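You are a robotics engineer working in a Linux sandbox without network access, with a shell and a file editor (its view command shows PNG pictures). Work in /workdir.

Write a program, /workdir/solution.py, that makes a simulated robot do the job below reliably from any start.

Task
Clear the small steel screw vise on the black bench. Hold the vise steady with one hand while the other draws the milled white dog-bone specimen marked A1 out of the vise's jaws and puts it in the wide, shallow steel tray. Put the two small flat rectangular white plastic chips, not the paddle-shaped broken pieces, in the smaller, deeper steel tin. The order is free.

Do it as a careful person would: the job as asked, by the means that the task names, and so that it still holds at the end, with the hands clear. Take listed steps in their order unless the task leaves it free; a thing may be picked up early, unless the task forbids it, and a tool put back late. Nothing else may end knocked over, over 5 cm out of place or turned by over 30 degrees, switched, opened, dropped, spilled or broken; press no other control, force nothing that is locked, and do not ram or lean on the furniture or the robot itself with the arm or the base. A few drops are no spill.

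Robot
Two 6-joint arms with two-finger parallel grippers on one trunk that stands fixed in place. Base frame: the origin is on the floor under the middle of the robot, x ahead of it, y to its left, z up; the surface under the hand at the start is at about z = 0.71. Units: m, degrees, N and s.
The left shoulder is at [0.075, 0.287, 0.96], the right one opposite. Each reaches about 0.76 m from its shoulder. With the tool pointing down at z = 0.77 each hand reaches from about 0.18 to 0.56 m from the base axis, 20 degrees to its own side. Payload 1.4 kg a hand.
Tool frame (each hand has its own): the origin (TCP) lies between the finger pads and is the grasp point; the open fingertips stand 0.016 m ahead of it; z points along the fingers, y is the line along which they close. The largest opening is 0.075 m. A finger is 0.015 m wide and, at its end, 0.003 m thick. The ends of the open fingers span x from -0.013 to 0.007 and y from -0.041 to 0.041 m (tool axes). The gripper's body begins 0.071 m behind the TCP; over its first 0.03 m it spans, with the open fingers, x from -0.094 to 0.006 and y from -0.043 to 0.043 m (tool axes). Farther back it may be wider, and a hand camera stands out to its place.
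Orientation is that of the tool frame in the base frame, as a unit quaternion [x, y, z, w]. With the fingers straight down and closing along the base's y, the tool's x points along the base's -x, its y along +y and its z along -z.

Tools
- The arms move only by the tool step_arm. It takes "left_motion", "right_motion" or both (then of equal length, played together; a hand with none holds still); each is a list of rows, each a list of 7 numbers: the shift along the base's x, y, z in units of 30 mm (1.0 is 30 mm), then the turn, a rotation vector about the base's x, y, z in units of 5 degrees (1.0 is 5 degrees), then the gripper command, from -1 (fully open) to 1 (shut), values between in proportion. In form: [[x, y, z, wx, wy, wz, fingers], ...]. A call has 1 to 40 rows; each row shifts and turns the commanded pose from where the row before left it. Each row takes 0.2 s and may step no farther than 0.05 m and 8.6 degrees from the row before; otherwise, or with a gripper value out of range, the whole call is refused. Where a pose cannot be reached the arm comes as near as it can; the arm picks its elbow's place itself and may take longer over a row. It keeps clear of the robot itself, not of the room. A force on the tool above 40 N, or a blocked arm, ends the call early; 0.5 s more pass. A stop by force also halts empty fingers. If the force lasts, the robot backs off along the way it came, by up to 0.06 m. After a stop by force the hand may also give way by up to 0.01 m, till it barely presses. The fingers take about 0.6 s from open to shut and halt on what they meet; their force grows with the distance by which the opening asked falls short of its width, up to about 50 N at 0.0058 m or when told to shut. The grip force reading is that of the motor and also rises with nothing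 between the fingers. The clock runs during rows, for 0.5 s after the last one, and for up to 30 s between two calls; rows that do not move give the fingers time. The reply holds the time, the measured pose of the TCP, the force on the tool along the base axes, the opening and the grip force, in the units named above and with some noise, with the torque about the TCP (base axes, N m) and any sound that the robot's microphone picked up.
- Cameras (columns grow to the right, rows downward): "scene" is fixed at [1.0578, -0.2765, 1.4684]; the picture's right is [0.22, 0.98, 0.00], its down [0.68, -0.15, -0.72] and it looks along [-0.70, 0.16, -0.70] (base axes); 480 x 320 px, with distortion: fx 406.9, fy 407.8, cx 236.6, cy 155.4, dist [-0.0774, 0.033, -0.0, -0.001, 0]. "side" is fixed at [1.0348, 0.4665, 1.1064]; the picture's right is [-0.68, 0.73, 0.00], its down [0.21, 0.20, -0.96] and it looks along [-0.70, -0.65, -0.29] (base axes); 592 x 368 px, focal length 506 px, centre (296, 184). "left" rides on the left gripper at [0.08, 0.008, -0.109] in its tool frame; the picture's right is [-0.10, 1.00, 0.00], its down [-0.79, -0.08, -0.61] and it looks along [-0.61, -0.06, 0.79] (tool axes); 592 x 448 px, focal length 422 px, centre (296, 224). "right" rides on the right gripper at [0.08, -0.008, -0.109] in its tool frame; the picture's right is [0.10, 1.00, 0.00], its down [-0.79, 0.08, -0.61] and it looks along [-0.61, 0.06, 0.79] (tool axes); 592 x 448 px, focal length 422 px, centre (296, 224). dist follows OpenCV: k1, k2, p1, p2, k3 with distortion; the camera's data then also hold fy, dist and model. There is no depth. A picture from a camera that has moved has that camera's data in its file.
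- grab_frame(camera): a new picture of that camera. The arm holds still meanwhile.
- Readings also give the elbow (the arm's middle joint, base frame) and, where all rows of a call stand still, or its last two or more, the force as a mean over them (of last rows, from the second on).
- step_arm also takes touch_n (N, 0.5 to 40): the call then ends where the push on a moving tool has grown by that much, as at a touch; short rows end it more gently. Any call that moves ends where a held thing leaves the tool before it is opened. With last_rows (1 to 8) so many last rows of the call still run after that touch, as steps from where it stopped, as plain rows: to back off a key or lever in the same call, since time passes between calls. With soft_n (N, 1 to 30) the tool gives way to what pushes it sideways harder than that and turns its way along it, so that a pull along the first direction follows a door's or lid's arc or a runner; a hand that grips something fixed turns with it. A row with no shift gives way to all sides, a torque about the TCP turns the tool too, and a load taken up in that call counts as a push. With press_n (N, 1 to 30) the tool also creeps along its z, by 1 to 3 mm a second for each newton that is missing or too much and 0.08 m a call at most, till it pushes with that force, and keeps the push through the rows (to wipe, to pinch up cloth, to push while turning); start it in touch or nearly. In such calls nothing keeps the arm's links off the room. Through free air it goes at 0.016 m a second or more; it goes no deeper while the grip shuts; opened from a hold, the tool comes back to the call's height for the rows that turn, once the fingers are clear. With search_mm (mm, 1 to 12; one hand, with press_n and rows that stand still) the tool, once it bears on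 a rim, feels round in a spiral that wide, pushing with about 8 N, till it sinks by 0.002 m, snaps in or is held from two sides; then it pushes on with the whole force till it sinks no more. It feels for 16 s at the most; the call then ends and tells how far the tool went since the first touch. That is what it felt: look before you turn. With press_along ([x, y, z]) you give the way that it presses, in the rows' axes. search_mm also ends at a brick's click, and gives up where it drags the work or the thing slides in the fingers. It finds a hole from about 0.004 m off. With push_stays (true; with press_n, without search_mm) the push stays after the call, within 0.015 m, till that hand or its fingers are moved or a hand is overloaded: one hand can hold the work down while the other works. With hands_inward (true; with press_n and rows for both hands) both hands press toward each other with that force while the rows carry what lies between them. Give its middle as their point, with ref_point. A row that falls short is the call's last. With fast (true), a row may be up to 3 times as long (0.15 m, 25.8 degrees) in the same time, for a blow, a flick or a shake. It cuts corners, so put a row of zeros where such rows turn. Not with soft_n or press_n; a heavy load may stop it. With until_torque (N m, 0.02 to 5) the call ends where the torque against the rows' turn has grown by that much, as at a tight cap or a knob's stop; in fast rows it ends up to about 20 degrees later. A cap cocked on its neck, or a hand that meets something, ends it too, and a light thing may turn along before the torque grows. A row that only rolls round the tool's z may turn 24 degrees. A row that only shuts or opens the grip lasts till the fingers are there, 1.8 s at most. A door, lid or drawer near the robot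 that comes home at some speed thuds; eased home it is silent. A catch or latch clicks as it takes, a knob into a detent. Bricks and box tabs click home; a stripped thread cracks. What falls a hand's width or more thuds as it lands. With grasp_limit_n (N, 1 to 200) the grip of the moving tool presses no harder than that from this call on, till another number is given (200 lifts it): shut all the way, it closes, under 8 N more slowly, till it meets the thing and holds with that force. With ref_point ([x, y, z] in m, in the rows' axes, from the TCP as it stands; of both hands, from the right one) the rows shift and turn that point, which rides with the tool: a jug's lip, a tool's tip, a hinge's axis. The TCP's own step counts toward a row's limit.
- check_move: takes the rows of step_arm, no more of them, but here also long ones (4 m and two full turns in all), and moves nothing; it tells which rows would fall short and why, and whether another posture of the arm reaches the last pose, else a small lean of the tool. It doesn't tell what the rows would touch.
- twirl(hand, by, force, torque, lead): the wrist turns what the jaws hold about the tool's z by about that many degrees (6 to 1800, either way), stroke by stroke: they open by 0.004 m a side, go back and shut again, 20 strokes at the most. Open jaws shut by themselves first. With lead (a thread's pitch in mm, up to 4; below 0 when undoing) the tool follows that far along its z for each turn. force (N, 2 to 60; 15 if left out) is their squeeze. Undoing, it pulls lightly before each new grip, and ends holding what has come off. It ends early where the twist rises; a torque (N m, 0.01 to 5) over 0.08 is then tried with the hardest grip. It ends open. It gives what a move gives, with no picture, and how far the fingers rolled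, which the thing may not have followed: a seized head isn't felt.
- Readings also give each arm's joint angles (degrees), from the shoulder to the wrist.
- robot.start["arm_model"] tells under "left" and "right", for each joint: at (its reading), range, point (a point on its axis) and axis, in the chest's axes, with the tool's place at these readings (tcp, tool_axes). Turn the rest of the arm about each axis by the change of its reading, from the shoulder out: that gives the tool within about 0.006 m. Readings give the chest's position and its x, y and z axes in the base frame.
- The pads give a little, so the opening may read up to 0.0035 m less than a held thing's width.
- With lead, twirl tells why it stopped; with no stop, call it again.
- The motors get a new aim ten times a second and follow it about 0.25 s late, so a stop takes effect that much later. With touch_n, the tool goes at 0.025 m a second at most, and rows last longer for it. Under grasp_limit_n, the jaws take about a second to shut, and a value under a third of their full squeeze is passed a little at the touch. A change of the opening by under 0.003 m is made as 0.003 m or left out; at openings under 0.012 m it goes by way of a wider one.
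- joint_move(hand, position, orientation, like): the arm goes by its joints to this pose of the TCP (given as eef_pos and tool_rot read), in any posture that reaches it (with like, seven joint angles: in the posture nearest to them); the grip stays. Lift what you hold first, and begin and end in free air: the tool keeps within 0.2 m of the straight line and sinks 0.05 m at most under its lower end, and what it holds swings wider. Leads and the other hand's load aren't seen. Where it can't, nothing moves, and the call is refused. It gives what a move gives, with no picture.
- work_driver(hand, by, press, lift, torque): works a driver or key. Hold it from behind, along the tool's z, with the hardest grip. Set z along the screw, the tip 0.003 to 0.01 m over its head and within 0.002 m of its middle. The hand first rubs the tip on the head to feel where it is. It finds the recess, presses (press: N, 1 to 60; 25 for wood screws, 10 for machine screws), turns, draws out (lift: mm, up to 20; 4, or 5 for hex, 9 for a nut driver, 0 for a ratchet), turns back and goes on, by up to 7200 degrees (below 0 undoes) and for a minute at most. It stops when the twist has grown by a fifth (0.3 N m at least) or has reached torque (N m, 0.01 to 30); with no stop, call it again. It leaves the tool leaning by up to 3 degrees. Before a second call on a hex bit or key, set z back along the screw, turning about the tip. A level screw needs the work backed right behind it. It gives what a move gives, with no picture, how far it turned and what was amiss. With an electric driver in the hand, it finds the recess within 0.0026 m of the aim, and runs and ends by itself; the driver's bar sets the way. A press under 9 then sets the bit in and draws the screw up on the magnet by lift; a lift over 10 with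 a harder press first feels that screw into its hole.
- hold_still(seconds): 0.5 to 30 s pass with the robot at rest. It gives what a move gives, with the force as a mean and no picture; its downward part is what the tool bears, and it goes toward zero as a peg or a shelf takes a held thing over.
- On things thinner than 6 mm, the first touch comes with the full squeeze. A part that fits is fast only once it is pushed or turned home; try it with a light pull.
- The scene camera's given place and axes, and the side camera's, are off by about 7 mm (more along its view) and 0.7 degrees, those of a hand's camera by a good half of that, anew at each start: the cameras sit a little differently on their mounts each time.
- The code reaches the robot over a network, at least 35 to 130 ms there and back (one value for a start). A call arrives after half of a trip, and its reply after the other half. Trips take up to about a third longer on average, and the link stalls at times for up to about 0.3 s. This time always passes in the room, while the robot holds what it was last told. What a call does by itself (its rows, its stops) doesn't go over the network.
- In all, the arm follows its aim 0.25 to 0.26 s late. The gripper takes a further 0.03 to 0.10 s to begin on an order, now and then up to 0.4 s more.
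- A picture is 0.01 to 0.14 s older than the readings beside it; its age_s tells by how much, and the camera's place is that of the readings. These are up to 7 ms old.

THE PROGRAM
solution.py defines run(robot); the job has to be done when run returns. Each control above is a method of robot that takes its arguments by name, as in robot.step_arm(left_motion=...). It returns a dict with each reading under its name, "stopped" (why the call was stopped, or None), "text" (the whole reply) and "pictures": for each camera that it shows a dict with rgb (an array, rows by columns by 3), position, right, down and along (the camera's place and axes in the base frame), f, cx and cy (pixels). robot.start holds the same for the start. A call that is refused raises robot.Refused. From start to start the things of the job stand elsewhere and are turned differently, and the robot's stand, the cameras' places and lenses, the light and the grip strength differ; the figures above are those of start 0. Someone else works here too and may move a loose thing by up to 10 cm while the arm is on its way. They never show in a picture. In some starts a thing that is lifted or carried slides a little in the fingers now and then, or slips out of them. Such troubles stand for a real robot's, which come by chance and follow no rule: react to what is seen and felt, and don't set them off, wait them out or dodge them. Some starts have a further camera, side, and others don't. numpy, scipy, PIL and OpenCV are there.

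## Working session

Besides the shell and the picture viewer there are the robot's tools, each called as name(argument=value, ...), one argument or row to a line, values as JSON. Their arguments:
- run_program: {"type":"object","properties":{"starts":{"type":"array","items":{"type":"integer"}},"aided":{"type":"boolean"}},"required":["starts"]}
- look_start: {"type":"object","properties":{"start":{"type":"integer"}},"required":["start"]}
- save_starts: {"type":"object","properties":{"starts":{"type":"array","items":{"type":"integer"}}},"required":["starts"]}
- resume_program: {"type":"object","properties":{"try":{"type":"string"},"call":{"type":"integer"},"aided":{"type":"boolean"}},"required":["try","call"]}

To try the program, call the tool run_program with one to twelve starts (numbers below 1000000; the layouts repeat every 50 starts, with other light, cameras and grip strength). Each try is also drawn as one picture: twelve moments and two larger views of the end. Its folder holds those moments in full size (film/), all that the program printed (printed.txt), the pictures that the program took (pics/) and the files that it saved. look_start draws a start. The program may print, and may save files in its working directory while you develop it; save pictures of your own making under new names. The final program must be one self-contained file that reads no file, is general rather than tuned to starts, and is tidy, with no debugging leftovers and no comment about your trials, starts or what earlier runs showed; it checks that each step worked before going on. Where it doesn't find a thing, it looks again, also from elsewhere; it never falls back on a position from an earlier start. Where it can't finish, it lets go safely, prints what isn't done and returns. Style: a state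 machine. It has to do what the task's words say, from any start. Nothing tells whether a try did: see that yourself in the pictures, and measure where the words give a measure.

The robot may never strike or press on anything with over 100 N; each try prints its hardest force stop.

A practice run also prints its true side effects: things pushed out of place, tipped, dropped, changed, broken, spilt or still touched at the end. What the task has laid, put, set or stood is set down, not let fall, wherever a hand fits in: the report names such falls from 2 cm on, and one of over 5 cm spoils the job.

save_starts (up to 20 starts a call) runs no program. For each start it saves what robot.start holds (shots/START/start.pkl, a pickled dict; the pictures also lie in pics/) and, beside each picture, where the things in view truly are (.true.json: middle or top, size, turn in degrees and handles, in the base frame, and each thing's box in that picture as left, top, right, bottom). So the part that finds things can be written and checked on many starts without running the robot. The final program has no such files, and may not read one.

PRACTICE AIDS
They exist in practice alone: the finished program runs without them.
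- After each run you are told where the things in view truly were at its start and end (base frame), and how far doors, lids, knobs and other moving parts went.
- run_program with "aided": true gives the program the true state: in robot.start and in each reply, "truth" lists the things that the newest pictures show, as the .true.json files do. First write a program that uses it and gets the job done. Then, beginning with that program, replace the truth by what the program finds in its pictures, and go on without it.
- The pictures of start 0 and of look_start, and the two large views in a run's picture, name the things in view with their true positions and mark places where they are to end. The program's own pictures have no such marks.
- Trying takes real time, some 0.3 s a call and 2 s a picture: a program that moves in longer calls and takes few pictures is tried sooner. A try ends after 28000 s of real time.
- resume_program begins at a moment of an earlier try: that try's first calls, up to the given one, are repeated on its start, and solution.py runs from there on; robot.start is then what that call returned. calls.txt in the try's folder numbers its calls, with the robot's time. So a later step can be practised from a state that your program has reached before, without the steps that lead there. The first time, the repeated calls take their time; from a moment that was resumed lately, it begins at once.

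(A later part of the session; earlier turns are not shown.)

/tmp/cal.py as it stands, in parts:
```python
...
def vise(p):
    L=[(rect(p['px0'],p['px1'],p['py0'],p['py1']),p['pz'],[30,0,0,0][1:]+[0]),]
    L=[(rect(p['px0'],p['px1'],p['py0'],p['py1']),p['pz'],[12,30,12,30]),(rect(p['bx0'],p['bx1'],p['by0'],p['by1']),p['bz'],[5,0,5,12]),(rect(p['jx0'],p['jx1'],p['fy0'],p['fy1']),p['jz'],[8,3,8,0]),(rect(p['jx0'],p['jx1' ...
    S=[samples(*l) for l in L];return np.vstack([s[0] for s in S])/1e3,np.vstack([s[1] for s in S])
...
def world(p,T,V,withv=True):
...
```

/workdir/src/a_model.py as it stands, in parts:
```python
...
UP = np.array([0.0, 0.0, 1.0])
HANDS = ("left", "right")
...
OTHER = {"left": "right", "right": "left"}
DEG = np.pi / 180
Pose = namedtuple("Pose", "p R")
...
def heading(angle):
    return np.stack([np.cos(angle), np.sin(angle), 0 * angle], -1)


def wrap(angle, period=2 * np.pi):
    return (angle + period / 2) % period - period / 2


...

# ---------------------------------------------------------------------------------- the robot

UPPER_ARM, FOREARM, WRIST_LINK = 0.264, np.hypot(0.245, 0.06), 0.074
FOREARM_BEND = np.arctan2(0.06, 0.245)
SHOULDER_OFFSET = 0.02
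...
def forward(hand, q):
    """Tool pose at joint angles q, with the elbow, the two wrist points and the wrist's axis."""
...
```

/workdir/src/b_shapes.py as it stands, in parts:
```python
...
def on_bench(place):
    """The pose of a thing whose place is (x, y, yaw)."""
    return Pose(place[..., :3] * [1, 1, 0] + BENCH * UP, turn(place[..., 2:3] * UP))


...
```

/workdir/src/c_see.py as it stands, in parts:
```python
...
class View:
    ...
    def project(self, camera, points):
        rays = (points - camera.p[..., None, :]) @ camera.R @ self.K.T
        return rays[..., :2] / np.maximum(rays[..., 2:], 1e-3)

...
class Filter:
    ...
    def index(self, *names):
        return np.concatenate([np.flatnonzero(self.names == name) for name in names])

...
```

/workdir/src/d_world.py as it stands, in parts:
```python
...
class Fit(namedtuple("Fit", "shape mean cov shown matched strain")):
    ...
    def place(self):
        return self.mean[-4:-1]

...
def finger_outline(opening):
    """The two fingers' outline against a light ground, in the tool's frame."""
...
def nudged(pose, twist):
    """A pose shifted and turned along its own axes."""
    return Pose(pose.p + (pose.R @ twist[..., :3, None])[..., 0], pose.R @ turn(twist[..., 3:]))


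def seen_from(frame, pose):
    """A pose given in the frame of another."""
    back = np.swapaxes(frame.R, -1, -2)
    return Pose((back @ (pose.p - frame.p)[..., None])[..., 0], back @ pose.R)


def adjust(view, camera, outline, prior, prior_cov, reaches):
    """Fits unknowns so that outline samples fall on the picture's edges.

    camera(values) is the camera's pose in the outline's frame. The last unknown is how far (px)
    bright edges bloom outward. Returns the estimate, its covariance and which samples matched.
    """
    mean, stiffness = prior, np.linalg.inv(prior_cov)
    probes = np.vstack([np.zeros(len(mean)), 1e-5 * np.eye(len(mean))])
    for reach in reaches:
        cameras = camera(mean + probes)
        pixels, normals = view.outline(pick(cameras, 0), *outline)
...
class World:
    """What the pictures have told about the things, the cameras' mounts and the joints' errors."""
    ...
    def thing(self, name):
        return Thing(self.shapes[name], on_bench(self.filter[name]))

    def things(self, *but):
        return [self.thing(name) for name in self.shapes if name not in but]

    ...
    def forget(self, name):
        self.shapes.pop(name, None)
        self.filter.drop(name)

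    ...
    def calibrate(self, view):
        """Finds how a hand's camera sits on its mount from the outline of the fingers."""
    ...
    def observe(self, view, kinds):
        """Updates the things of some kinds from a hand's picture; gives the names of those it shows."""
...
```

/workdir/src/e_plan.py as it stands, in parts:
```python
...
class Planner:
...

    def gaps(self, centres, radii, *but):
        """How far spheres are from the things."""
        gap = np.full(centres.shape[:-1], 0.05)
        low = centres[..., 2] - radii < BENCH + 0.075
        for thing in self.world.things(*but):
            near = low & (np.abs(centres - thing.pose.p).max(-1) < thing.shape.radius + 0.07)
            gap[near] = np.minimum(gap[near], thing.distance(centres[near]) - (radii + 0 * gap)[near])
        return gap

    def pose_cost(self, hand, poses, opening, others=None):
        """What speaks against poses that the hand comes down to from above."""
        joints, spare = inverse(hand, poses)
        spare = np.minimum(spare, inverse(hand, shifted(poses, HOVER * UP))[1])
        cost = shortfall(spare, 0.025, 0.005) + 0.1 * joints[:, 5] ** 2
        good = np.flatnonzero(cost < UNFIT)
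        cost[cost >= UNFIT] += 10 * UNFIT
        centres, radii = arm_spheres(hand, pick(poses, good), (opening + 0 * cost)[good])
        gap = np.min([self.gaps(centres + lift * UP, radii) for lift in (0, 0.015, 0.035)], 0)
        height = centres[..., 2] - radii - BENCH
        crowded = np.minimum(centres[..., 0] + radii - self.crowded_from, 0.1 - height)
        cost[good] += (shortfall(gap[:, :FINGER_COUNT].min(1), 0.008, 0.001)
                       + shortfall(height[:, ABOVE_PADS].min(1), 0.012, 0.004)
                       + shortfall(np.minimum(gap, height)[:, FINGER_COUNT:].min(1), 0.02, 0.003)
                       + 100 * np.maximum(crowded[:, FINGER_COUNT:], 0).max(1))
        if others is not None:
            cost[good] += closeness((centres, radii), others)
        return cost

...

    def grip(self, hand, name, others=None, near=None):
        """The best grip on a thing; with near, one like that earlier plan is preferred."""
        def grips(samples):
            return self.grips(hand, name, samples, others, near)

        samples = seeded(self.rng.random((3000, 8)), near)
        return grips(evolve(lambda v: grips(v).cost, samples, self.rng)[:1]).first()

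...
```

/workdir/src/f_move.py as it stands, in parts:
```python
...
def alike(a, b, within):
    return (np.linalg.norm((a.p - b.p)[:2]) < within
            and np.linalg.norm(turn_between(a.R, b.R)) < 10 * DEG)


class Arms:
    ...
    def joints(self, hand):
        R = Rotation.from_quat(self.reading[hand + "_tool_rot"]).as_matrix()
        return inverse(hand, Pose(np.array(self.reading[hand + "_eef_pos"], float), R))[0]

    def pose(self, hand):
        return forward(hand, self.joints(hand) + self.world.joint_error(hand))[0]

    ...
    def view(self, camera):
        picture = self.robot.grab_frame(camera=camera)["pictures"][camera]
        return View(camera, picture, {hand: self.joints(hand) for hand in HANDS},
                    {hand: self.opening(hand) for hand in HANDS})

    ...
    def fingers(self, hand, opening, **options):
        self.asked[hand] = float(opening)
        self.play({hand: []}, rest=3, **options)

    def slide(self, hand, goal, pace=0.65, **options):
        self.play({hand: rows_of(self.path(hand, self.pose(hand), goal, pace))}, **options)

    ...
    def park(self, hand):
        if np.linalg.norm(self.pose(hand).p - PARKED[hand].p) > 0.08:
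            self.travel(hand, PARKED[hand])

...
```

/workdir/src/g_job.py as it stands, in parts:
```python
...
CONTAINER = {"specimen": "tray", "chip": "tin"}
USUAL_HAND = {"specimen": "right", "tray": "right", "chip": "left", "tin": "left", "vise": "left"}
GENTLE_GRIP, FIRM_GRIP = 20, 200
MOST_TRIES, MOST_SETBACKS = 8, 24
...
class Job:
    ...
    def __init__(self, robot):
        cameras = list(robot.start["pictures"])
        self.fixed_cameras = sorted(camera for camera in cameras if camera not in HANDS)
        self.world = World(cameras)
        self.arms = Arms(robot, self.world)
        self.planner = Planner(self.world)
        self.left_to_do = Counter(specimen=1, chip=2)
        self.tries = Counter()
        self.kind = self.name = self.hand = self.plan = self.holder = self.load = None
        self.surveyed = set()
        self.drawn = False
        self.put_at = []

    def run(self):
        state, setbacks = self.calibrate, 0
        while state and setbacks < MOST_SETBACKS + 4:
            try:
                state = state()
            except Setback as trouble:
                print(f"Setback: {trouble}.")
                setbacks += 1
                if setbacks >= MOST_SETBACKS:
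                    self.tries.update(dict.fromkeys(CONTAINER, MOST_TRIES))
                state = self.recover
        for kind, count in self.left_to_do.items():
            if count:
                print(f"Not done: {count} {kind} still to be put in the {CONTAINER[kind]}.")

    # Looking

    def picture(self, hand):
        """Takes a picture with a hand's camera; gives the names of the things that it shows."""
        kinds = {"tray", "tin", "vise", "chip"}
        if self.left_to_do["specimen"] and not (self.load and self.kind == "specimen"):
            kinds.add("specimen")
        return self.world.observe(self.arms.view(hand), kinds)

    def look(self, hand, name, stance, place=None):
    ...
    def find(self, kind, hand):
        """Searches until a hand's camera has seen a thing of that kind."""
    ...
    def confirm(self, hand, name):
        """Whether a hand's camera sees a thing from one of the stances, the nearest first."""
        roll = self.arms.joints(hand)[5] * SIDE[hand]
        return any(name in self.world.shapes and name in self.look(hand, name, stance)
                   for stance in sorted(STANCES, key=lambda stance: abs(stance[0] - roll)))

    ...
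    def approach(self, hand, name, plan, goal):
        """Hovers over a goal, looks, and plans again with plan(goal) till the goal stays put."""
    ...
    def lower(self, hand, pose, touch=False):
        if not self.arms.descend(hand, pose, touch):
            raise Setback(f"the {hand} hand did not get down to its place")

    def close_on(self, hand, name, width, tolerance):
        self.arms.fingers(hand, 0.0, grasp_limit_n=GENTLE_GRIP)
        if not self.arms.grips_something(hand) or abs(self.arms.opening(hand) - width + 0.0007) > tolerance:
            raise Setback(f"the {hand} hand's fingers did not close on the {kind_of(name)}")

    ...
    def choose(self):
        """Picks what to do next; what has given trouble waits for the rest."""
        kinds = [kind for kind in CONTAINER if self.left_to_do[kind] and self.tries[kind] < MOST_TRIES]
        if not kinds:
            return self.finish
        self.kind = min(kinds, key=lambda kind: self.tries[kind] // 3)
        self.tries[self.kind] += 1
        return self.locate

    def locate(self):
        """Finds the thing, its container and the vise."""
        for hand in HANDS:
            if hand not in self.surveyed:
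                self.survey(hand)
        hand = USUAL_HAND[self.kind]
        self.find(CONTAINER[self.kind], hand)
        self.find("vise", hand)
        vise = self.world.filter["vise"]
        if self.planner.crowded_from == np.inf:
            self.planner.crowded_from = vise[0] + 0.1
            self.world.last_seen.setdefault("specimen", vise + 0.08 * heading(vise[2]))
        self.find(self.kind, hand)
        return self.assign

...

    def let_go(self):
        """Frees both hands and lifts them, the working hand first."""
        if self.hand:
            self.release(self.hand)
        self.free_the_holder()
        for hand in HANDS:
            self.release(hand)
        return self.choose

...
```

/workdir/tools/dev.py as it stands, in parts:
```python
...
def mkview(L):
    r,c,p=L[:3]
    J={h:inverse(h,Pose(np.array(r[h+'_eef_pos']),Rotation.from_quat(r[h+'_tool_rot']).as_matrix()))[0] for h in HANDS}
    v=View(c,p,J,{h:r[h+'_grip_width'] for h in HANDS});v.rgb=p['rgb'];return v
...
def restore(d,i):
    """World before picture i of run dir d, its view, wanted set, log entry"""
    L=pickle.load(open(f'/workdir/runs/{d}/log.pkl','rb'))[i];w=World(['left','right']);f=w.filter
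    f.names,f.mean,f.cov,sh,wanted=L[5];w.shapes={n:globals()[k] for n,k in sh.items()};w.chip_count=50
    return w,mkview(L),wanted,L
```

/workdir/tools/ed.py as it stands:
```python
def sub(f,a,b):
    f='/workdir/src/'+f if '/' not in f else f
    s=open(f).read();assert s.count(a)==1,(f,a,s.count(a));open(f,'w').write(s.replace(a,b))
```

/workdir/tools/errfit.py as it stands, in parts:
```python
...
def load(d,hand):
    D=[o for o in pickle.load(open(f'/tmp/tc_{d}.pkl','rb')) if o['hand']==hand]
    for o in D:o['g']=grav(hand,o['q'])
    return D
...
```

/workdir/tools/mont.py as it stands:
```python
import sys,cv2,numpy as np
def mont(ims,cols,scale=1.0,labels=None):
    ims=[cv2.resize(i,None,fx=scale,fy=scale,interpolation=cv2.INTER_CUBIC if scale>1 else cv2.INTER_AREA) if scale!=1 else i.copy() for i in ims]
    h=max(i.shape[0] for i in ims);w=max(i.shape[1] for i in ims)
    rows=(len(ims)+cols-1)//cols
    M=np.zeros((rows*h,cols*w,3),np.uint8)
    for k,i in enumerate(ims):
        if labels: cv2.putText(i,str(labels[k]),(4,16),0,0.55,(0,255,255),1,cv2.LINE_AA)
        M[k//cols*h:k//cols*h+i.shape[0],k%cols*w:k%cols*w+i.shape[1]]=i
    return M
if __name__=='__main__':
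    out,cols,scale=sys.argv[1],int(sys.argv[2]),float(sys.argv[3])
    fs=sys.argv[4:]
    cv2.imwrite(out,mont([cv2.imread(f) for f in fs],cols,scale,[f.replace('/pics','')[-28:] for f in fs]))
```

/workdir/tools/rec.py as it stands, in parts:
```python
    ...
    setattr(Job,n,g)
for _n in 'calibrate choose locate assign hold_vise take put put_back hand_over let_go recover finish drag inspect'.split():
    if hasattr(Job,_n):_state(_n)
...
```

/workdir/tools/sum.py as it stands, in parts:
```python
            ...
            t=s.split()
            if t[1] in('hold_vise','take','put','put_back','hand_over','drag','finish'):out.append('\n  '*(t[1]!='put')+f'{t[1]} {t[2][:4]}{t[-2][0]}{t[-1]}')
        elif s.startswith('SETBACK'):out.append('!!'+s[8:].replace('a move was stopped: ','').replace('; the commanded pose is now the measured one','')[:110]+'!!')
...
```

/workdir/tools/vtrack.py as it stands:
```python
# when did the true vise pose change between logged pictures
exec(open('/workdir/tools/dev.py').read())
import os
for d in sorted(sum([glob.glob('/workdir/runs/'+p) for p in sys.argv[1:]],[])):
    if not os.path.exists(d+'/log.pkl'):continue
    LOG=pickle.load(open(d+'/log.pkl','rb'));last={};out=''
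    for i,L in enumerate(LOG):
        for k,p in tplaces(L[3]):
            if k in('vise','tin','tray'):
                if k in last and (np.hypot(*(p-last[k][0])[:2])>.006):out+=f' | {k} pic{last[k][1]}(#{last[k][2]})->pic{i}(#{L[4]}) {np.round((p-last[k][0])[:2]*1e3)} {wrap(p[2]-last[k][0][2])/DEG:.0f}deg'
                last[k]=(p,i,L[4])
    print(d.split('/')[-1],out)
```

View /workdir/v/a.png

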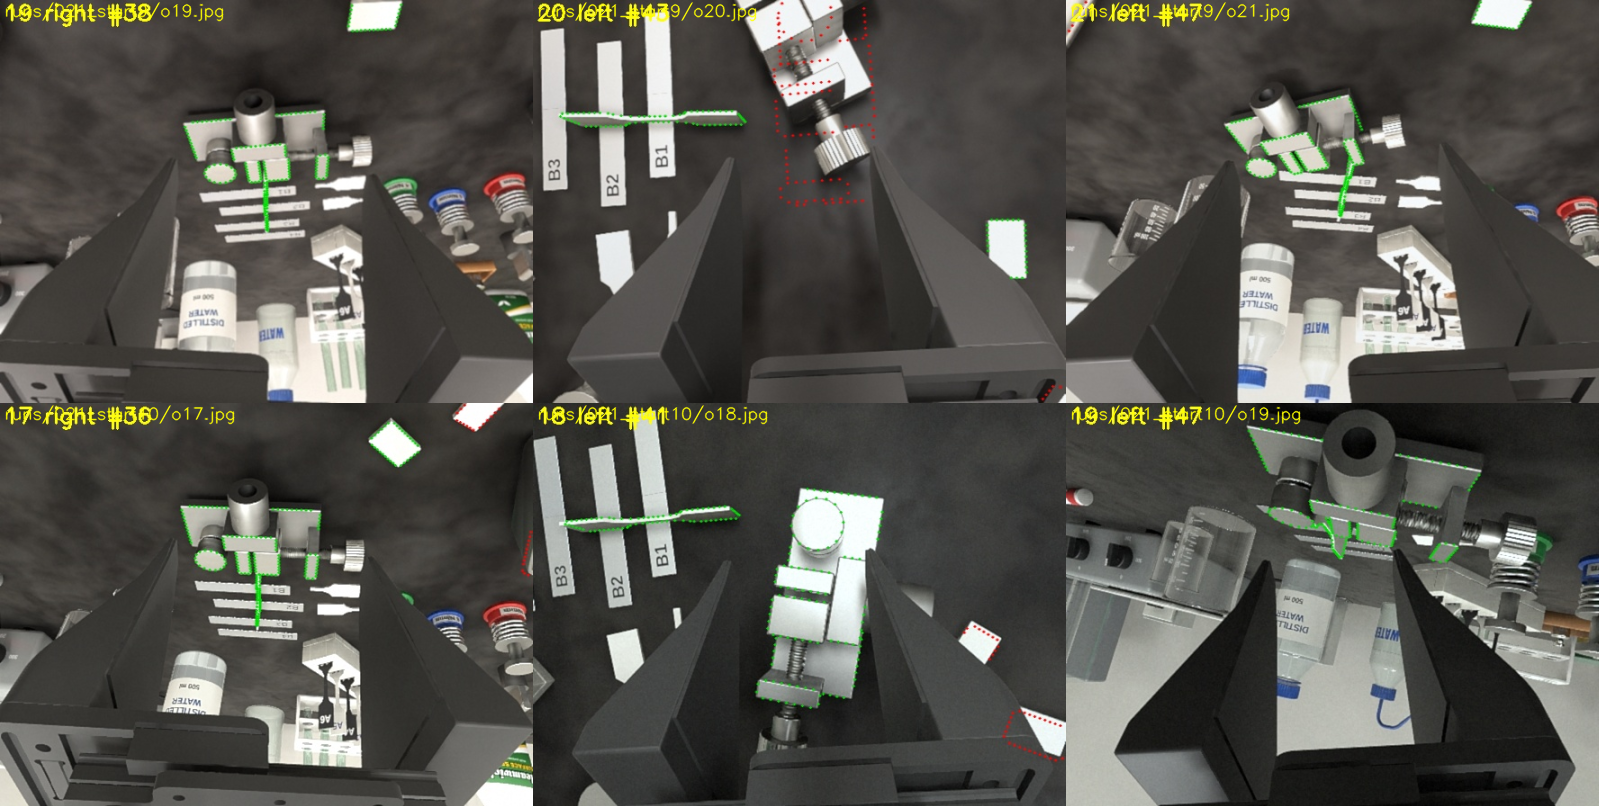

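```bash
cd /workdir; cp -r src /tmp/src_021; python3 - <<'EOF'
exec(open('/workdir/tools/ed.py').read())
sub('a_model.py','''

# ---------------------------------------------------------------------------------- the robot
''','''

def seen_from(frame, pose):
    """A pose given in the frame of another."""
    back = np.swapaxes(frame.R, -1, -2)
    return Pose((back @ (pose.p - frame.p)[..., None])[..., 0], back @ pose.R)


def carried(pose, start, end):
    """Where a pose goes when it rides with a frame from start to end."""
    inner = seen_from(start, pose)
    return Pose(end.p + inner.p @ end.R.T, end.R @ inner.R)


# ---------------------------------------------------------------------------------- the robot
''')
sub('d_world.py','''def seen_from(frame, pose):
    """A pose given in the frame of another."""
    back = np.swapaxes(frame.R, -1, -2)
    return Pose((back @ (pose.p - frame.p)[..., None])[..., 0], back @ pose.R)


''','')
sub('e_plan.py','def pose_cost(self, hand, poses, opening, others=None):','def pose_cost(self, hand, poses, opening, others=None, but=None):')
sub('e_plan.py','self.gaps(centres + lift * UP, radii) for','self.gaps(centres + lift * UP, radii, but) for')
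sub('e_plan.py','def gaps(self, centres, radii, *but):','def gaps(self, centres, radii, but):')
sub('e_plan.py','for thing in self.world.things(*but):\n            near','for thing in self.world.things(but):\n            near')
sub('e_plan.py','''    def grip(self, hand, name, others=None, near=None):
        """The best grip on a thing; with near, one like that earlier plan is preferred."""
        def grips(samples):
            return self.grips(hand, name, samples, others, near)
''','''    def grip(self, hand, name, others=None, near=None, to=None):
        """The best grip on a thing. With near, one like that earlier plan is preferred; with to,
        the hand must be able to keep it when the thing is at that place."""
        def grips(samples):
            plan = self.grips(hand, name, samples, others, near)
            if to is None:
                return plan
            there = carried(plan.pose, self.world.thing(name).pose, on_bench(to))
            return plan._replace(cost=plan.cost + self.pose_cost(hand, there, plan.opening, but=name))
''')
sub('g_job.py','''        self.surveyed = set()
''','''        self.surveyed = set()
        self.vise_home = None
''')
sub('g_job.py','''                    self.tries.update(dict.fromkeys(CONTAINER, MOST_TRIES))''','''                    self.tries.update(dict.fromkeys(USUAL_HAND, MOST_TRIES))''')
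sub('g_job.py','''                print(f"Not done: {count} {kind} still to be put in the {CONTAINER[kind]}.")
''','''                print(f"Not done: {count} {kind} still to be put in the {CONTAINER[kind]}.")
        if not self.vise_at_home():
            print("Not done: the vise was not seen in its place at the end.")
''')
sub('g_job.py','''        return self.world.observe(self.arms.view(hand), kinds)
''','''        seen = self.world.observe(self.arms.view(hand), kinds)
        if "vise" in seen and (self.vise_home is None or len(self.surveyed) < 2 and self.vise_at_home()):
            self.vise_home = self.world.filter["vise"]
        return seen

    def vise_at_home(self):
        if "vise" not in self.world.shapes:
            return False
        error = self.world.filter["vise"] - self.vise_home
        return np.linalg.norm(error[:2]) < 0.036 and abs(wrap(error[2])) < 24 * DEG
''')
sub('g_job.py','''        if not kinds:
            return self.finish
''','''        if not kinds:
            return self.check_vise if self.surveyed and self.tries["vise"] < 4 else self.finish
''')
sub('g_job.py','''        vise = self.world.filter["vise"]
        if self.planner.crowded_from == np.inf:
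            self.planner.crowded_from = vise[0] + 0.1
            self.world.last_seen.setdefault("specimen", vise + 0.08 * heading(vise[2]))
''','''        self.planner.crowded_from = self.vise_home[0] + 0.1
        self.world.last_seen.setdefault("specimen", self.vise_home + 0.08 * heading(self.vise_home[2]))
''')
sub('g_job.py','''    def let_go(self):
''','''    def check_vise(self):
        """Looks whether the vise is in its place; if not, picks a hand to slide it back."""
        hand = USUAL_HAND["vise"]
        self.tries["vise"] += 1
        if not self.confirm(hand, "vise"):
            self.world.forget("vise")
            self.find("vise", hand)
        if self.vise_at_home():
            return self.finish
        plans = {hand: self.planner.grip(hand, "vise", to=self.vise_home) for hand in HANDS}
        self.hand = min(HANDS, key=lambda hand: plans[hand].cost)
        self.plan = plans[self.hand]
        return self.return_vise

    def return_vise(self):
        """Grips a vise that has been moved and slides it back over the bench."""
        hand, home = self.hand, self.vise_home
        self.arms.park(OTHER[hand])
        grip = self.approach(hand, "vise", lambda near: self.planner.grip(hand, "vise", near=near, to=home),
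                             self.plan)
        self.lower(hand, grip.pose)
        self.close_on(hand, "vise", grip.width, 0.005)
        self.arms.fingers(hand, 0.0, grasp_limit_n=FIRM_GRIP)
        goal = carried(self.arms.pose(hand), self.world.thing("vise").pose, on_bench(home))
        self.world.forget("vise")
        self.world.last_seen["vise"] = home
        for _ in range(3):
            if not alike(self.arms.pose(hand), goal, 0.02):
                self.arms.slide(hand, goal, 0.15, rest=2)
        return self.let_go

    def let_go(self):
''')
sub('/workdir/tools/rec.py',"finish drag inspect'","finish drag inspect check_vise return_vise'")
sub('/workdir/tools/sum.py',"'drag','finish')","'drag','finish','check_vise','return_vise')")
EOF
tools/build.sh dev
```

```text
(no output)
```

run_program(
  starts=[9,10],
  aided=true,
)

```text
start 9: the program ran to its end; ended at 269 s after 166 calls; force stops 0; side effects: none; picture: runs/022_start9/film.png
truly, at the start (base frame, m): lower grip middle [0.557, -0.003, 0.732], turned -90.0 degrees; dog-bone specimen middle [0.644, -0.001, 0.721], turned -94.0 degrees; steel sample tray middle [0.482, -0.257, 0.727], turned -45.0 degrees; plastic offcut middle [0.482, 0.081, 0.712], turned 87.0 degrees; scrap tin middle [0.573, 0.289, 0.735], turned 55.0 degrees; plastic offcut middle [0.46, 0.167, 0.712], turned 138.0 degrees; lower grip clamp screw middle [0.579, 0.077, 0.74], turned to 480.0 degrees (shut 0.0, open 1320.0); lower grip jaw middle [0.58, 0.012, 0.739], slid to 0.002 (shut 0.0, open 0.006); green buffer plunger middle [0.68, 0.137, 0.764], slid to -0.0 (shut 0.0, open 0.019); first strip end middle [0.67, -0.046, 0.711], turned to 0.0 degrees (shut 0.0, open 90.0); spring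 buffer middle [0.68, 0.137, 0.73], turned -68.0 degrees; spent specimen piece middle [0.665, 0.075, 0.711], turned -180.0 degrees; aluminium strip middle [0.67, 0.004, 0.711], turned -90.0 degrees; medium lab beaker middle [0.71, -0.14, 0.757], turned -80.0 degrees; red buffer plunger middle [0.688, 0.25, 0.764], slid to -0.0 (shut 0.0, open 0.019); blue buffer plunger middle [0.708, 0.197, 0.764], slid to -0.0 (shut 0.0, open 0.019)
truly, at the end (base frame, m): lower grip middle [0.558, -0.003, 0.732], turned -90.0 degrees; dog-bone specimen middle [0.464, -0.259, 0.724], turned -88.0 degrees; steel sample tray middle [0.482, -0.257, 0.727], turned -45.0 degrees; plastic offcut middle [0.586, 0.303, 0.716], turned 135.0 degrees; scrap tin middle [0.573, 0.289, 0.735], turned 55.0 degrees; plastic offcut middle [0.572, 0.283, 0.716], turned 154.0 degrees
truly, parts that move: lower grip clamp screw turns from 0 (shut) to 1320 (open) degrees: 480 at the start, 480 to 480 on the way, 480 at the end; lower grip jaw slides from 0 (shut) to 6 (open) mm: 2 at the start, 2 to 2 on the way, 2 at the end; green buffer plunger slides from 0 (shut) to 19 (open) mm: -0 at the start, -0 to -0 on the way, -0 at the end; first strip end turns from 0 (shut) to 90 (open) degrees: 0 at the start, 0 to 0 on the way, 0 at the end; red buffer plunger slides from 0 (shut) to 19 (open) mm: -0 at the start, -0 to -0 on the way, -0 at the end; blue buffer plunger slides from 0 (shut) to 19 (open) mm: -0 at the start, -0 to -0 on the way, -0 at the end; small spanner jaw slides from 0 (shut) to 12 (open) mm: -0 at the start, -0 to -0 on the way, -0 at the end; enter key slides from 0 (shut) to 1 (open) mm: -0 at the start, -0 to -0 on the way, -0 at the end

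start 10: the program ran to its end; ended at 502 s after 233 calls; force stops 1, the hardest at 45 N; side effects: none; picture: runs/022_start10/film.png
truly, at the start (base frame, m): lower grip middle [0.507, -0.003, 0.732], turned -90.0 degrees; dog-bone specimen middle [0.594, -0.001, 0.721], turned -94.0 degrees; steel sample tray middle [0.445, -0.373, 0.727], turned -6.0 degrees; plastic offcut middle [0.422, 0.141, 0.712], turned -26.0 degrees; scrap tin middle [0.462, 0.243, 0.735], turned -70.0 degrees; plastic offcut middle [0.45, 0.096, 0.712], turned -129.0 degrees; lower grip clamp screw middle [0.529, 0.077, 0.74], turned to 480.0 degrees (shut 0.0, open 1320.0); lower grip jaw middle [0.53, 0.012, 0.739], slid to 0.002 (shut 0.0, open 0.006); green buffer plunger middle [0.63, 0.137, 0.764], slid to -0.0 (shut 0.0, open 0.019); red buffer plunger middle [0.638, 0.25, 0.764], slid to -0.0 (shut 0.0, open 0.019); spring buffer middle [0.63, 0.137, 0.73], turned -68.0 degrees; blue buffer plunger middle [0.658, 0.197, 0.764], slid to -0.0 (shut 0.0, open 0.019); spent specimen piece middle [0.615, 0.075, 0.711], turned 180.0 degrees; spring buffer middle [0.638, 0.25, 0.73], turned -104.0 degrees; spring buffer middle [0.658, 0.197, 0.73], turned -81.0 degrees; spent specimen piece middle [0.65, 0.085, 0.711], turned 5.0 degrees
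truly, at the end (base frame, m): lower grip middle [0.507, -0.003, 0.732], turned -94.0 degrees; dog-bone specimen middle [0.594, -0.014, 0.713], turned -2.0 degrees; steel sample tray middle [0.445, -0.373, 0.727], turned -6.0 degrees; plastic offcut middle [0.422, 0.141, 0.712], turned -26.0 degrees; scrap tin middle [0.462, 0.243, 0.735], turned -70.0 degrees; plastic offcut middle [0.45, 0.096, 0.712], turned -129.0 degrees; green buffer plunger middle [0.63, 0.137, 0.764], slid to -0.0 (shut 0.0, open 0.019); blue buffer plunger middle [0.658, 0.197, 0.764], slid to -0.0 (shut 0.0, open 0.019); red buffer plunger middle [0.638, 0.25, 0.764], slid to -0.0 (shut 0.0, open 0.019); lower grip clamp screw middle [0.534, 0.075, 0.74], turned to 479.6 degrees (shut 0.0, open 1320.0); spring buffer middle [0.63, 0.137, 0.73], turned -68.0 degrees; spring buffer middle [0.658, 0.197, 0.73], turned -81.0 degrees; spring buffer middle [0.638, 0.25, 0.73], turned -104.0 degrees; spent specimen piece middle [0.615, 0.075, 0.711], turned 180.0 degrees; lower grip jaw middle [0.531, 0.01, 0.739], slid to 0.002 (shut 0.0, open 0.006); spent specimen piece middle [0.65, 0.085, 0.711], turned 5.0 degrees
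truly, parts that move: lower grip clamp screw turns from 0 (shut) to 1320 (open) degrees: 480 at the start, 479.6 to 480.1 on the way, 479.6 at the end; lower grip jaw slides from 0 (shut) to 6 (open) mm: 2 at the start, 2 to 2 on the way, 2 at the end; green buffer plunger slides from 0 (shut) to 19 (open) mm: -0 at the start, -0 to -0 on the way, -0 at the end; red buffer plunger slides from 0 (shut) to 19 (open) mm: -0 at the start, -0 to -0 on the way, -0 at the end; blue buffer plunger slides from 0 (shut) to 19 (open) mm: -0 at the start, -0 to -0 on the way, -0 at the end; first strip end turns from 0 (shut) to 90 (open) degrees: 0 at the start, 0 to 0 on the way, 0 at the end; emergency stop knob turns from 0 (shut) to 45 (open) degrees: -0 at the start, -0 to -0 on the way, -0 at the end; second strip end turns from 0 (shut) to 90 (open) degrees: 0 at the start, 0 to 0 on the way, 0 at the end
Setback: a move was stopped in row 2 (right hand): the force on the tool passed its limit at 45 N (the readings are from after the stop); the commanded pose is now the measured one.
Setback: the specimen is no longer where it was.
CRASH , v, near=near)
           ~~~~~~~~~~^^^^^^^^^^^^^^^^^^^^^^^^^^^^
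  File "solution.py", line 918, in grips
    thing = self.world.thing(name)
  File "solution.py", line 544, in thing
    return Thing(self.shapes[name], on_bench(self.filter[name]))
                 ~~~~~~~~~~~^^^^^^
KeyError: 'vise'
```

```bash
cd /workdir; python3 tools/sum.py '022_start10' | cut -c1-1500 | head -12; sed -n '/STATE take specimen/,/STATE choose/p' runs/022_start10/dev.txt | cut -c1-170 | head -34; grep -n "CAL " runs/022_start10/dev.txt
```

```text
022_start10 CALFAIL CALFAIL p5Lvncc p6Lvncc p7Ln p8Lv4nc4c4 p9Lv8s p10Lvcs p11Lvst p12Rt10 p13R p14Rt p15R p16R p17R p18R p19R p21R p22Rs p24R p25R p26R p27R p28Lnsc p29R p30R p31Lv p32R p33R p34R p35R p37Rs p38R p40R p41R p42R p43Lnsc p44R p45R p46Lv p47R p48Rt p49R p50R p51R p53Rs p54R p56R p57R p58Rs p59Lns30c p60Rc12 p61Rs8 p62Lsv 
  hold_vise specr#131 p63Lsv (551 53 44.1 y87 l-2 t-40) s1.2/1.2/1.2 w30 o49 c3.5 sp39 d(-1 0 2) w30.3 g19 
  take specr#143 p64R p65Rs4 !!a move was stopped in row 2 (right hand): the force on the tool passed its limit at 45 N (the readings are fro!! p66R p67R p68R p69R p70R p71Lvs 
  hold_vise specr#189 p72Lvs (551 53 41.9 y87 l-4 t-37) s1.2/1.1/1.1 w30 o50 c4.9 sp36 d(-1 -2 1) w30.0 g20 
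  take specr#201 p73R p74R !!the specimen is no longer where it was!! p75R p76R p77R p78R p79R p80R p81Ls Traceback (most recent call last):
  File "solution.py", line 1707, in run
    try:job.run()
        ~~~~~~~^^
  File "solution.py", line 1273, in run
    state = state()
  File "solution.py", line 1700, in g
    try:return f(self)
STATE take specimen right #143
   PLAN grip right specimen (605 -3 24.1 y-1 l14 t33) s2.3/3.3/2.7 w2 o22 c2.3 sp25 0.5s
      #144 332s r n28 d[413.5 554.6 -79.6] -> (601 3 143.1 y-1 l15 t33) w22.2 g0 F[ 2. -0.  1.]  
      #145 334s r n6 d[  0.4  -8.2 -68.9] -> (607 -4 76.5 y-1 l14 t33) w22.2 g0 F[-5. -3.  1.]  
      #146 335s r n3 d[-2.7  0.8 -2.3] -> (606 -4 70.4 y-1 l14 t33) w22.2 g0 F[3. 2. 1.]  
   PIC 64 #147 right -tin -tray -specimen -chip 5 -vise  0.6s
      #148 338s r n3 d[ 1.1  0.6 19.8] -> (602 -6 73.4 y-1 l13 t32) w22.2 g0 F[-2. -1. -1.]  
      #149 339s r n4 d[ 6.2  3.9 40. ] -> (607 -4 112.3 y-1 l14 t33) w22.2 g0 F[-6. -3. -1.]  
      #150 340s r n3 d[ 0.3  1.7 22.7] -> (608 -3 139.2 y-1 l14 t33) w22.2 g0 F[10.  6. -0.]  
      #151 342s r n8 d[-70.8 -80.4  26.1] -> (538 -79 167.6 y33 l6 t24) w75.0 g0 F[6. 4. 0.]  
   PIC 65 #152 right -tin -tray specimen[644 -3 176]i4e(25 0 1) -chip 5 -vise  0.5s
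   PLAN grip right specimen (605 -2 24.1 y-0 l15 t33) s1.8/2.8/2.4 w2 o22 c2.3 sp25 0.5s
      #153 346s r n8 d[ 67.2  76.5 -31.2] -> (604 -5 150.4 y0 l15 t34) w22.2 g0 F[-8. -4. -0.]  
      #154 348s r n6 d[ -2.9  -0.1 -76.1] -> (607 0 76.7 y-0 l15 t33) w22.2 g0 F[0. 0. 1.]  
      #155 349s r n3 d[-2.4 -2.9 -2.5] -> (605 -2 70.2 y-1 l14 t33) w22.2 g0 F[1. 0. 1.]  
      #156 350s r n2 d[ -0.3  -0.6 -14.7] -> (607 -3 60.4 y-0 l15 t33) w22.2 g0 F[-1. -1.  1.]  
      #157 351s r n2 d[ -2.3  -0.3 -14.4] -> (605 -3 50.9 y-0 l15 t33) w22.2 g0 F[-1. -1.  4.]  
      #158 352s r n2 d[ -0.6   0.1 -10.8] -> (605 -2 49.8 y-0 l15 t33) w22.2 g1 F[-10.  -5.   8.]  
      #159 353s r n2 d[ -0.2  -0.3 -10.3] -> (605 -2 49.1 y-0 l14 t33) w22.2 g0 F[-11.  -6.  11.]  
      #160 354s r n2 d[-0.7 -0.5 -9.8] -> (606 -2 48.3 y-0 l14 t33) w22.2 g1 F[-7. -3. 14.]  
      #161 355s r n2 d[-1.1 -1.  -9.3] -> (606 -2 47.7 y-0 l15 t32) w22.2 g1 F[-4. -2. 17.]  
      #162 356s r n2 d[-1.6 -0.4 -9.1] -> (606 -2 46.7 y-0 l15 t33) w22.2 g0 F[-4. -3. 21.]  
      #163 358s r n2 d[-0.9 -1.2 -8.9] -> (606 -2 46.2 y-0 l15 t33) w22.2 g1 F[-5. -3. 23.]  
      #164 359s r n2 d[-1.2 -1.1 -8.6] -> (606 -1 45.5 y-0 l15 t33) w22.2 g1 F[-8. -4. 27.]  
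      #165 360s r n2 d[-0.8 -1.9 -8.4] -> (606 -2 44.5 y-0 l15 t33) w22.2 g1 F[-10.  -5.  29.]  
      #166 361s r n2 d[-1.1 -0.9 -8.1] -> (606 -2 43.9 y-0 l15 t33) w22.2 g2 F[-14.  -8.  32.]  
      #167 362s r n2 d[-1.1 -1.  -7.8] -> (601 -5 50.7 y-1 l14 t31) w22.2 g0 F[2. 1. 3.] stopped in row 2 (right hand): the force on the tool passed its limit at 45 N (th
SETBACK a move was stopped in row 2 (right hand): the force on the tool passed its limit at 45 N (the readings are from after the stop); the commanded pose is now the mea
STATE recover specimen right #167
STATE let_go specimen right #167
      #168 363s r n3 d[ 1.1  0.6 19.8] -> (601 -6 52.6 y-0 l14 t31) w22.2 g0 F[ 0. -0. -2.]  
      #169 364s r n4 d[ 2.   1.7 39.7] -> (603 -3 93.3 y-0 l14 t32) w22.2 g0 F[ 6.  3. -3.]  
      #170 366s r n4 d[ 0.3 -0.5 41.3] -> (599 -6 131.4 y-1 l14 t31) w22.2 g0 F[ 1.  0. -3.]  
      #171 368s r n10 d[ -28.8 -153.4    4. ] -> (571 -154 137.4 y-1 l14 t31) w22.2 g0 F[ 9.  3. -1.]  
3:   CAL left False [0. 0. 0.]
5:   CAL left True [0.412 2.018 5.714]
7:   CAL right False [0. 0. 0.]
9:   CAL right True [-2.352  6.367 -1.826]
```

```bash
cd /workdir; cat > tools/calview.py <<'EOF'
# calview.py run pic ... : finger-outline calibration drawn on the pictures -> v/a.png
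exec(open('/workdir/tools/dev.py').read())
A=sys.argv[1:];ims=[]
for d,i in zip(A[::2],A[1::2]):
    L=pickle.load(open(f'/workdir/runs/{d}/log.pkl','rb'))[int(i)];v=mkview(L);w=World(['left','right']);ok=w.calibrate(v)
    mount=nudged(seen_from(forward(v.name,v.joints[v.name])[0],v.given),w.filter[v.name]);im=np.ascontiguousarray(v.rgb[...,::-1]).copy()
    for u in v.project(mount,finger_outline(v.openings[v.name])[0]):cv2.circle(im,(int(u[0]*8),int(u[1]*8)),10,(0,220,0) if ok else (0,0,255),-1,cv2.LINE_AA,3)
    cv2.putText(im,f'{d} {i} {v.name}',(4,22),0,.7,(0,255,255),2);ims.append(im);print(d,i,ok,w.filter[v.name][:3]*1e3,w.filter[v.name][3:]/DEG)
while len(ims)%3:ims.append(0*ims[0])
cv2.imwrite('/workdir/v/a.png',cv2.resize(np.vstack([np.hstack(ims[k:k+3]) for k in range(0,len(ims),3)]),None,fx=.85,fy=.85,interpolation=cv2.INTER_AREA))
EOF
python3 tools/calview.py 022_start10 0 022_start10 1 022_start10 2 022_start10 3 021_start10 2 021_start10 3
```

```text
022_start10 0 False [0. 0. 0.] [0. 0. 0.]
022_start10 1 True [0.412 2.018 5.714] [-0.184  0.052  0.159]
022_start10 2 False [0. 0. 0.] [0. 0. 0.]
022_start10 3 True [-2.352  6.367 -1.826] [-0.181 -0.04  -0.251]
021_start10 2 False [0. 0. 0.] [0. 0. 0.]
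021_start10 3 True [-2.243  5.81  -1.951] [-0.205 -0.037 -0.263]
```

View /workdir/v/a.png

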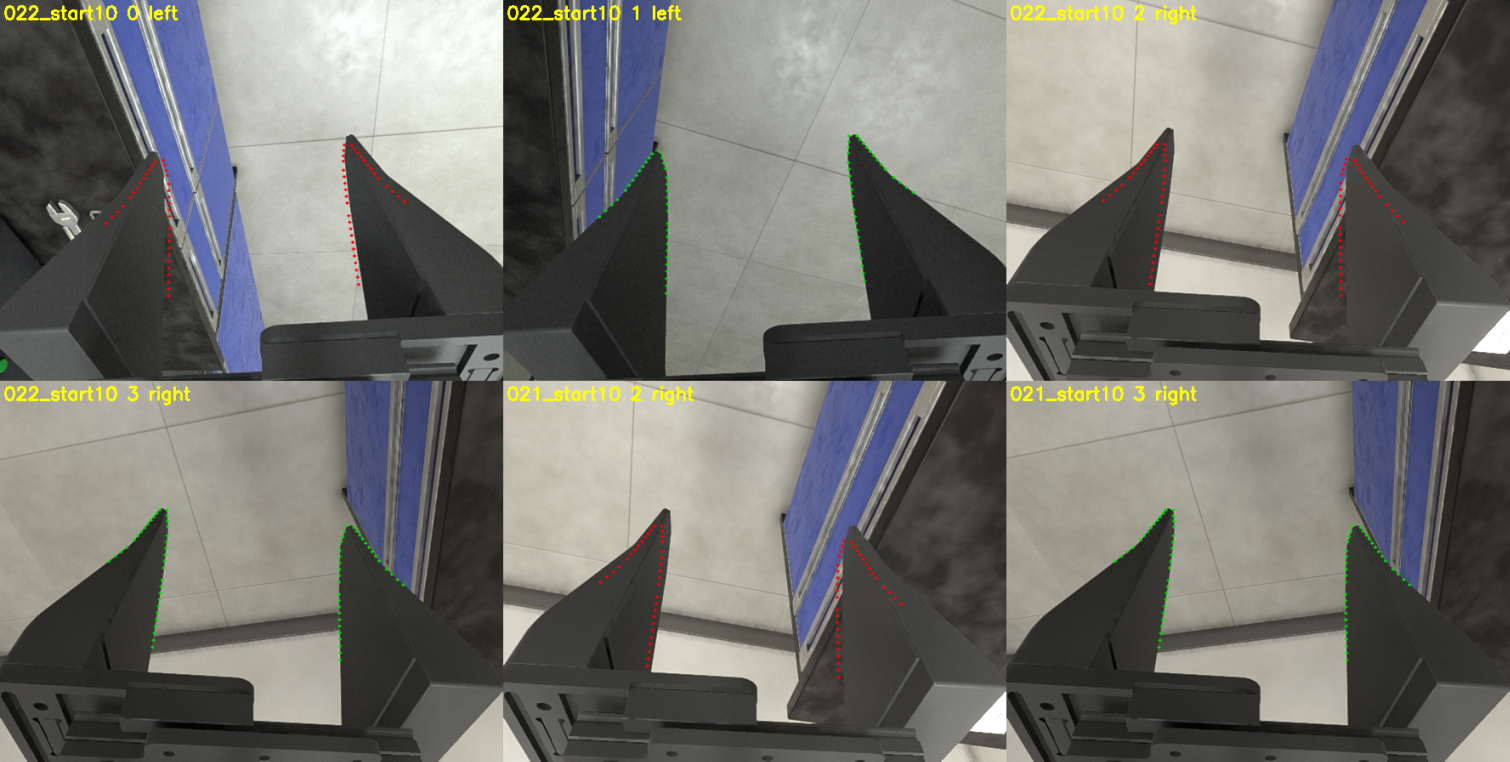

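```bash
cd /workdir; python3 tools/mont.py v/a.png 3 0.85 runs/022_start10/o{12,13,14,15,16,17}.jpg; grep "PIC 1[0-7] " runs/022_start10/dev.txt | cut -c1-220;  grep "PIC 1[0-7] " runs/021_start10/dev.txt | cut -c1-260; python3 - <<'EOF'
exec(open('/workdir/tools/dev.py').read())
for d,I in (('022_start10',(12,13,14,15,17,64)),('021_start10',(12,13,14,15,16,17,20))):
  for i in I:
    w,v,_,L=restore(d,i);j=w.filter.index('right joints');print(d,i,w.filter['right joints']/DEG,np.sqrt(np.diag(w.filter.cov)[j])/DEG)
EOF
```

```text
   PIC 10 #21 left vise[528 -7 -1]i3e(21 -4 -1) -tin -chip 1 chip 2[472 92 50]i2e(22 -4 -1) specimenL[669 103 94]i3e(50 106 -82)  0.3s
   PIC 11 #23 left vise[527 -8 -1]i2e(20 -5 -1) -tin -chip 1 -chip 2 specimenL[669 104 94]i1e(50 107 -81) tray[460 -374 173]e(15 -1 -1)  0.3s
   PIC 12 #26 right -vise -tin -chip 1 -chip 2 -specimenL tray[460 -373 173]i10e(15 -0 -1)  0.8s
   PIC 13 #28 right -vise -tin -chip 1 -chip 2 -specimenL  1.3s
   PIC 14 #30 right -vise -tin -chip 1 -chip 2 -specimenL tray[462 -375 173]e(17 -2 -1)  0.8s
   PIC 15 #32 right -vise -tin -chip 1 -chip 2 -specimenL  0.8s
   PIC 16 #34 right -tin -specimenL  1.1s
   PIC 17 #36 right -tin -specimenL  1.0s
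   PIC 10 #21 left -tin -chip 1 chip 2[473 95 51]i2e(23 -1 -0) vise[529 -4 360]i4e(22 -1 -0)  1.9s
   PIC 11 #23 left -tin -chip 1 -chip 2 vise[528 -4 360]i2e(21 -1 -0) tray[465 -371 174]e(20 2 0) specimen[640 -4 355]e(21 -1 -0)  0.7s
   PIC 12 #26 right -tin -chip 1 -chip 2 -vise tray[443 -380 172]i16e(-2 -7 -2) specimen[631 -19 354]i46e(12 -16 -2)  0.4s
   PIC 13 #28 right -tin -chip 1 chip 2[467 87 49]i4e(17 -9 -2) -vise tray[439 -383 171]i2e(-6 -10 -3) specimen[628 -23 354]i6e(9 -21 -2)  0.5s
   PIC 14 #30 right -tin -chip 1 -chip 2 -vise tray[440 -381 171]i5e(-5 -8 -3) -specimen  0.7s
   PIC 15 #32 right -tin vise[504 -3 357]i20e(-3 0 -3) -tray specimen[615 -7 354]i22e(-4 -4 -2) chip 3[425 147 151]e(3 6 -3) chip 4[451 100 49]e(1 4 -2)  1.0s
   PIC 16 #34 right tin[481 231 107]i17e(19 -12 -3) vise[513 -16 357]i1e(6 -13 -3) -tray specimen[625 -21 354]i1e(6 -18 -1) chip 3[435 134 151]i3e(13 -7 -3) chip 4[461 87 48]i2e(11 -9 -3)  0.3s
   PIC 17 #36 right -tin vise[513 -16 357]i2e(6 -13 -3) -tray specimen[624 -21 354]i1e(5 -18 -2) -chip 3 chip 4[461 87 48]i3e(11 -9 -3)  0.5s
022_start10 12 [0. 0. 0. 0. 0. 0.] [1.5 1.5 1.5 3.5 3.5 4.5]
022_start10 13 [ 0.2   -2.724 -1.963  5.15  -0.099 -6.68 ] [0.888 0.895 1.089 0.804 0.603 1.129]
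022_start10 14 [ 0.2   -2.724 -1.963  5.15  -0.099 -6.68 ] [0.891 0.898 1.092 0.823 0.628 1.152]
022_start10 15 [ 0.078 -2.848 -2.268  5.934 -0.071 -6.566] [0.829 0.844 1.068 0.669 0.462 1.139]
022_start10 17 [ 0.078 -2.848 -2.268  5.934 -0.071 -6.566] [0.836 0.85  1.073 0.714 0.524 1.183]
022_start10 64 [-1.406 -2.138 -2.388  6.238  0.965 -7.617] [0.473 0.65  0.938 0.681 0.575 0.744]
021_start10 12 [0. 0. 0. 0. 0. 0.] [1.5 1.5 1.5 3.5 3.5 4.5]
021_start10 13 [ 0.295  0.818 -1.57   2.304  0.461 -5.374] [0.859 0.853 1.084 0.716 0.461 1.023]
021_start10 14 [-0.132  1.044 -1.071  2.018  0.183 -5.965] [0.749 0.678 0.939 0.551 0.314 0.742]
021_start10 15 [ 0.319  0.667 -1.029  2.072  0.517 -5.209] [0.518 0.553 0.796 0.45  0.244 0.533]
021_start10 16 [ 0.304  0.717 -1.12   2.289  0.635 -5.236] [0.494 0.492 0.772 0.448 0.264 0.572]
021_start10 17 [-1.102  0.368 -0.684  1.934  0.995 -6.278] [0.344 0.453 0.749 0.439 0.249 0.504]
021_start10 20 [-1.052  0.555 -0.779  1.906  1.11  -6.507] [0.293 0.429 0.727 0.431 0.248 0.465]
```

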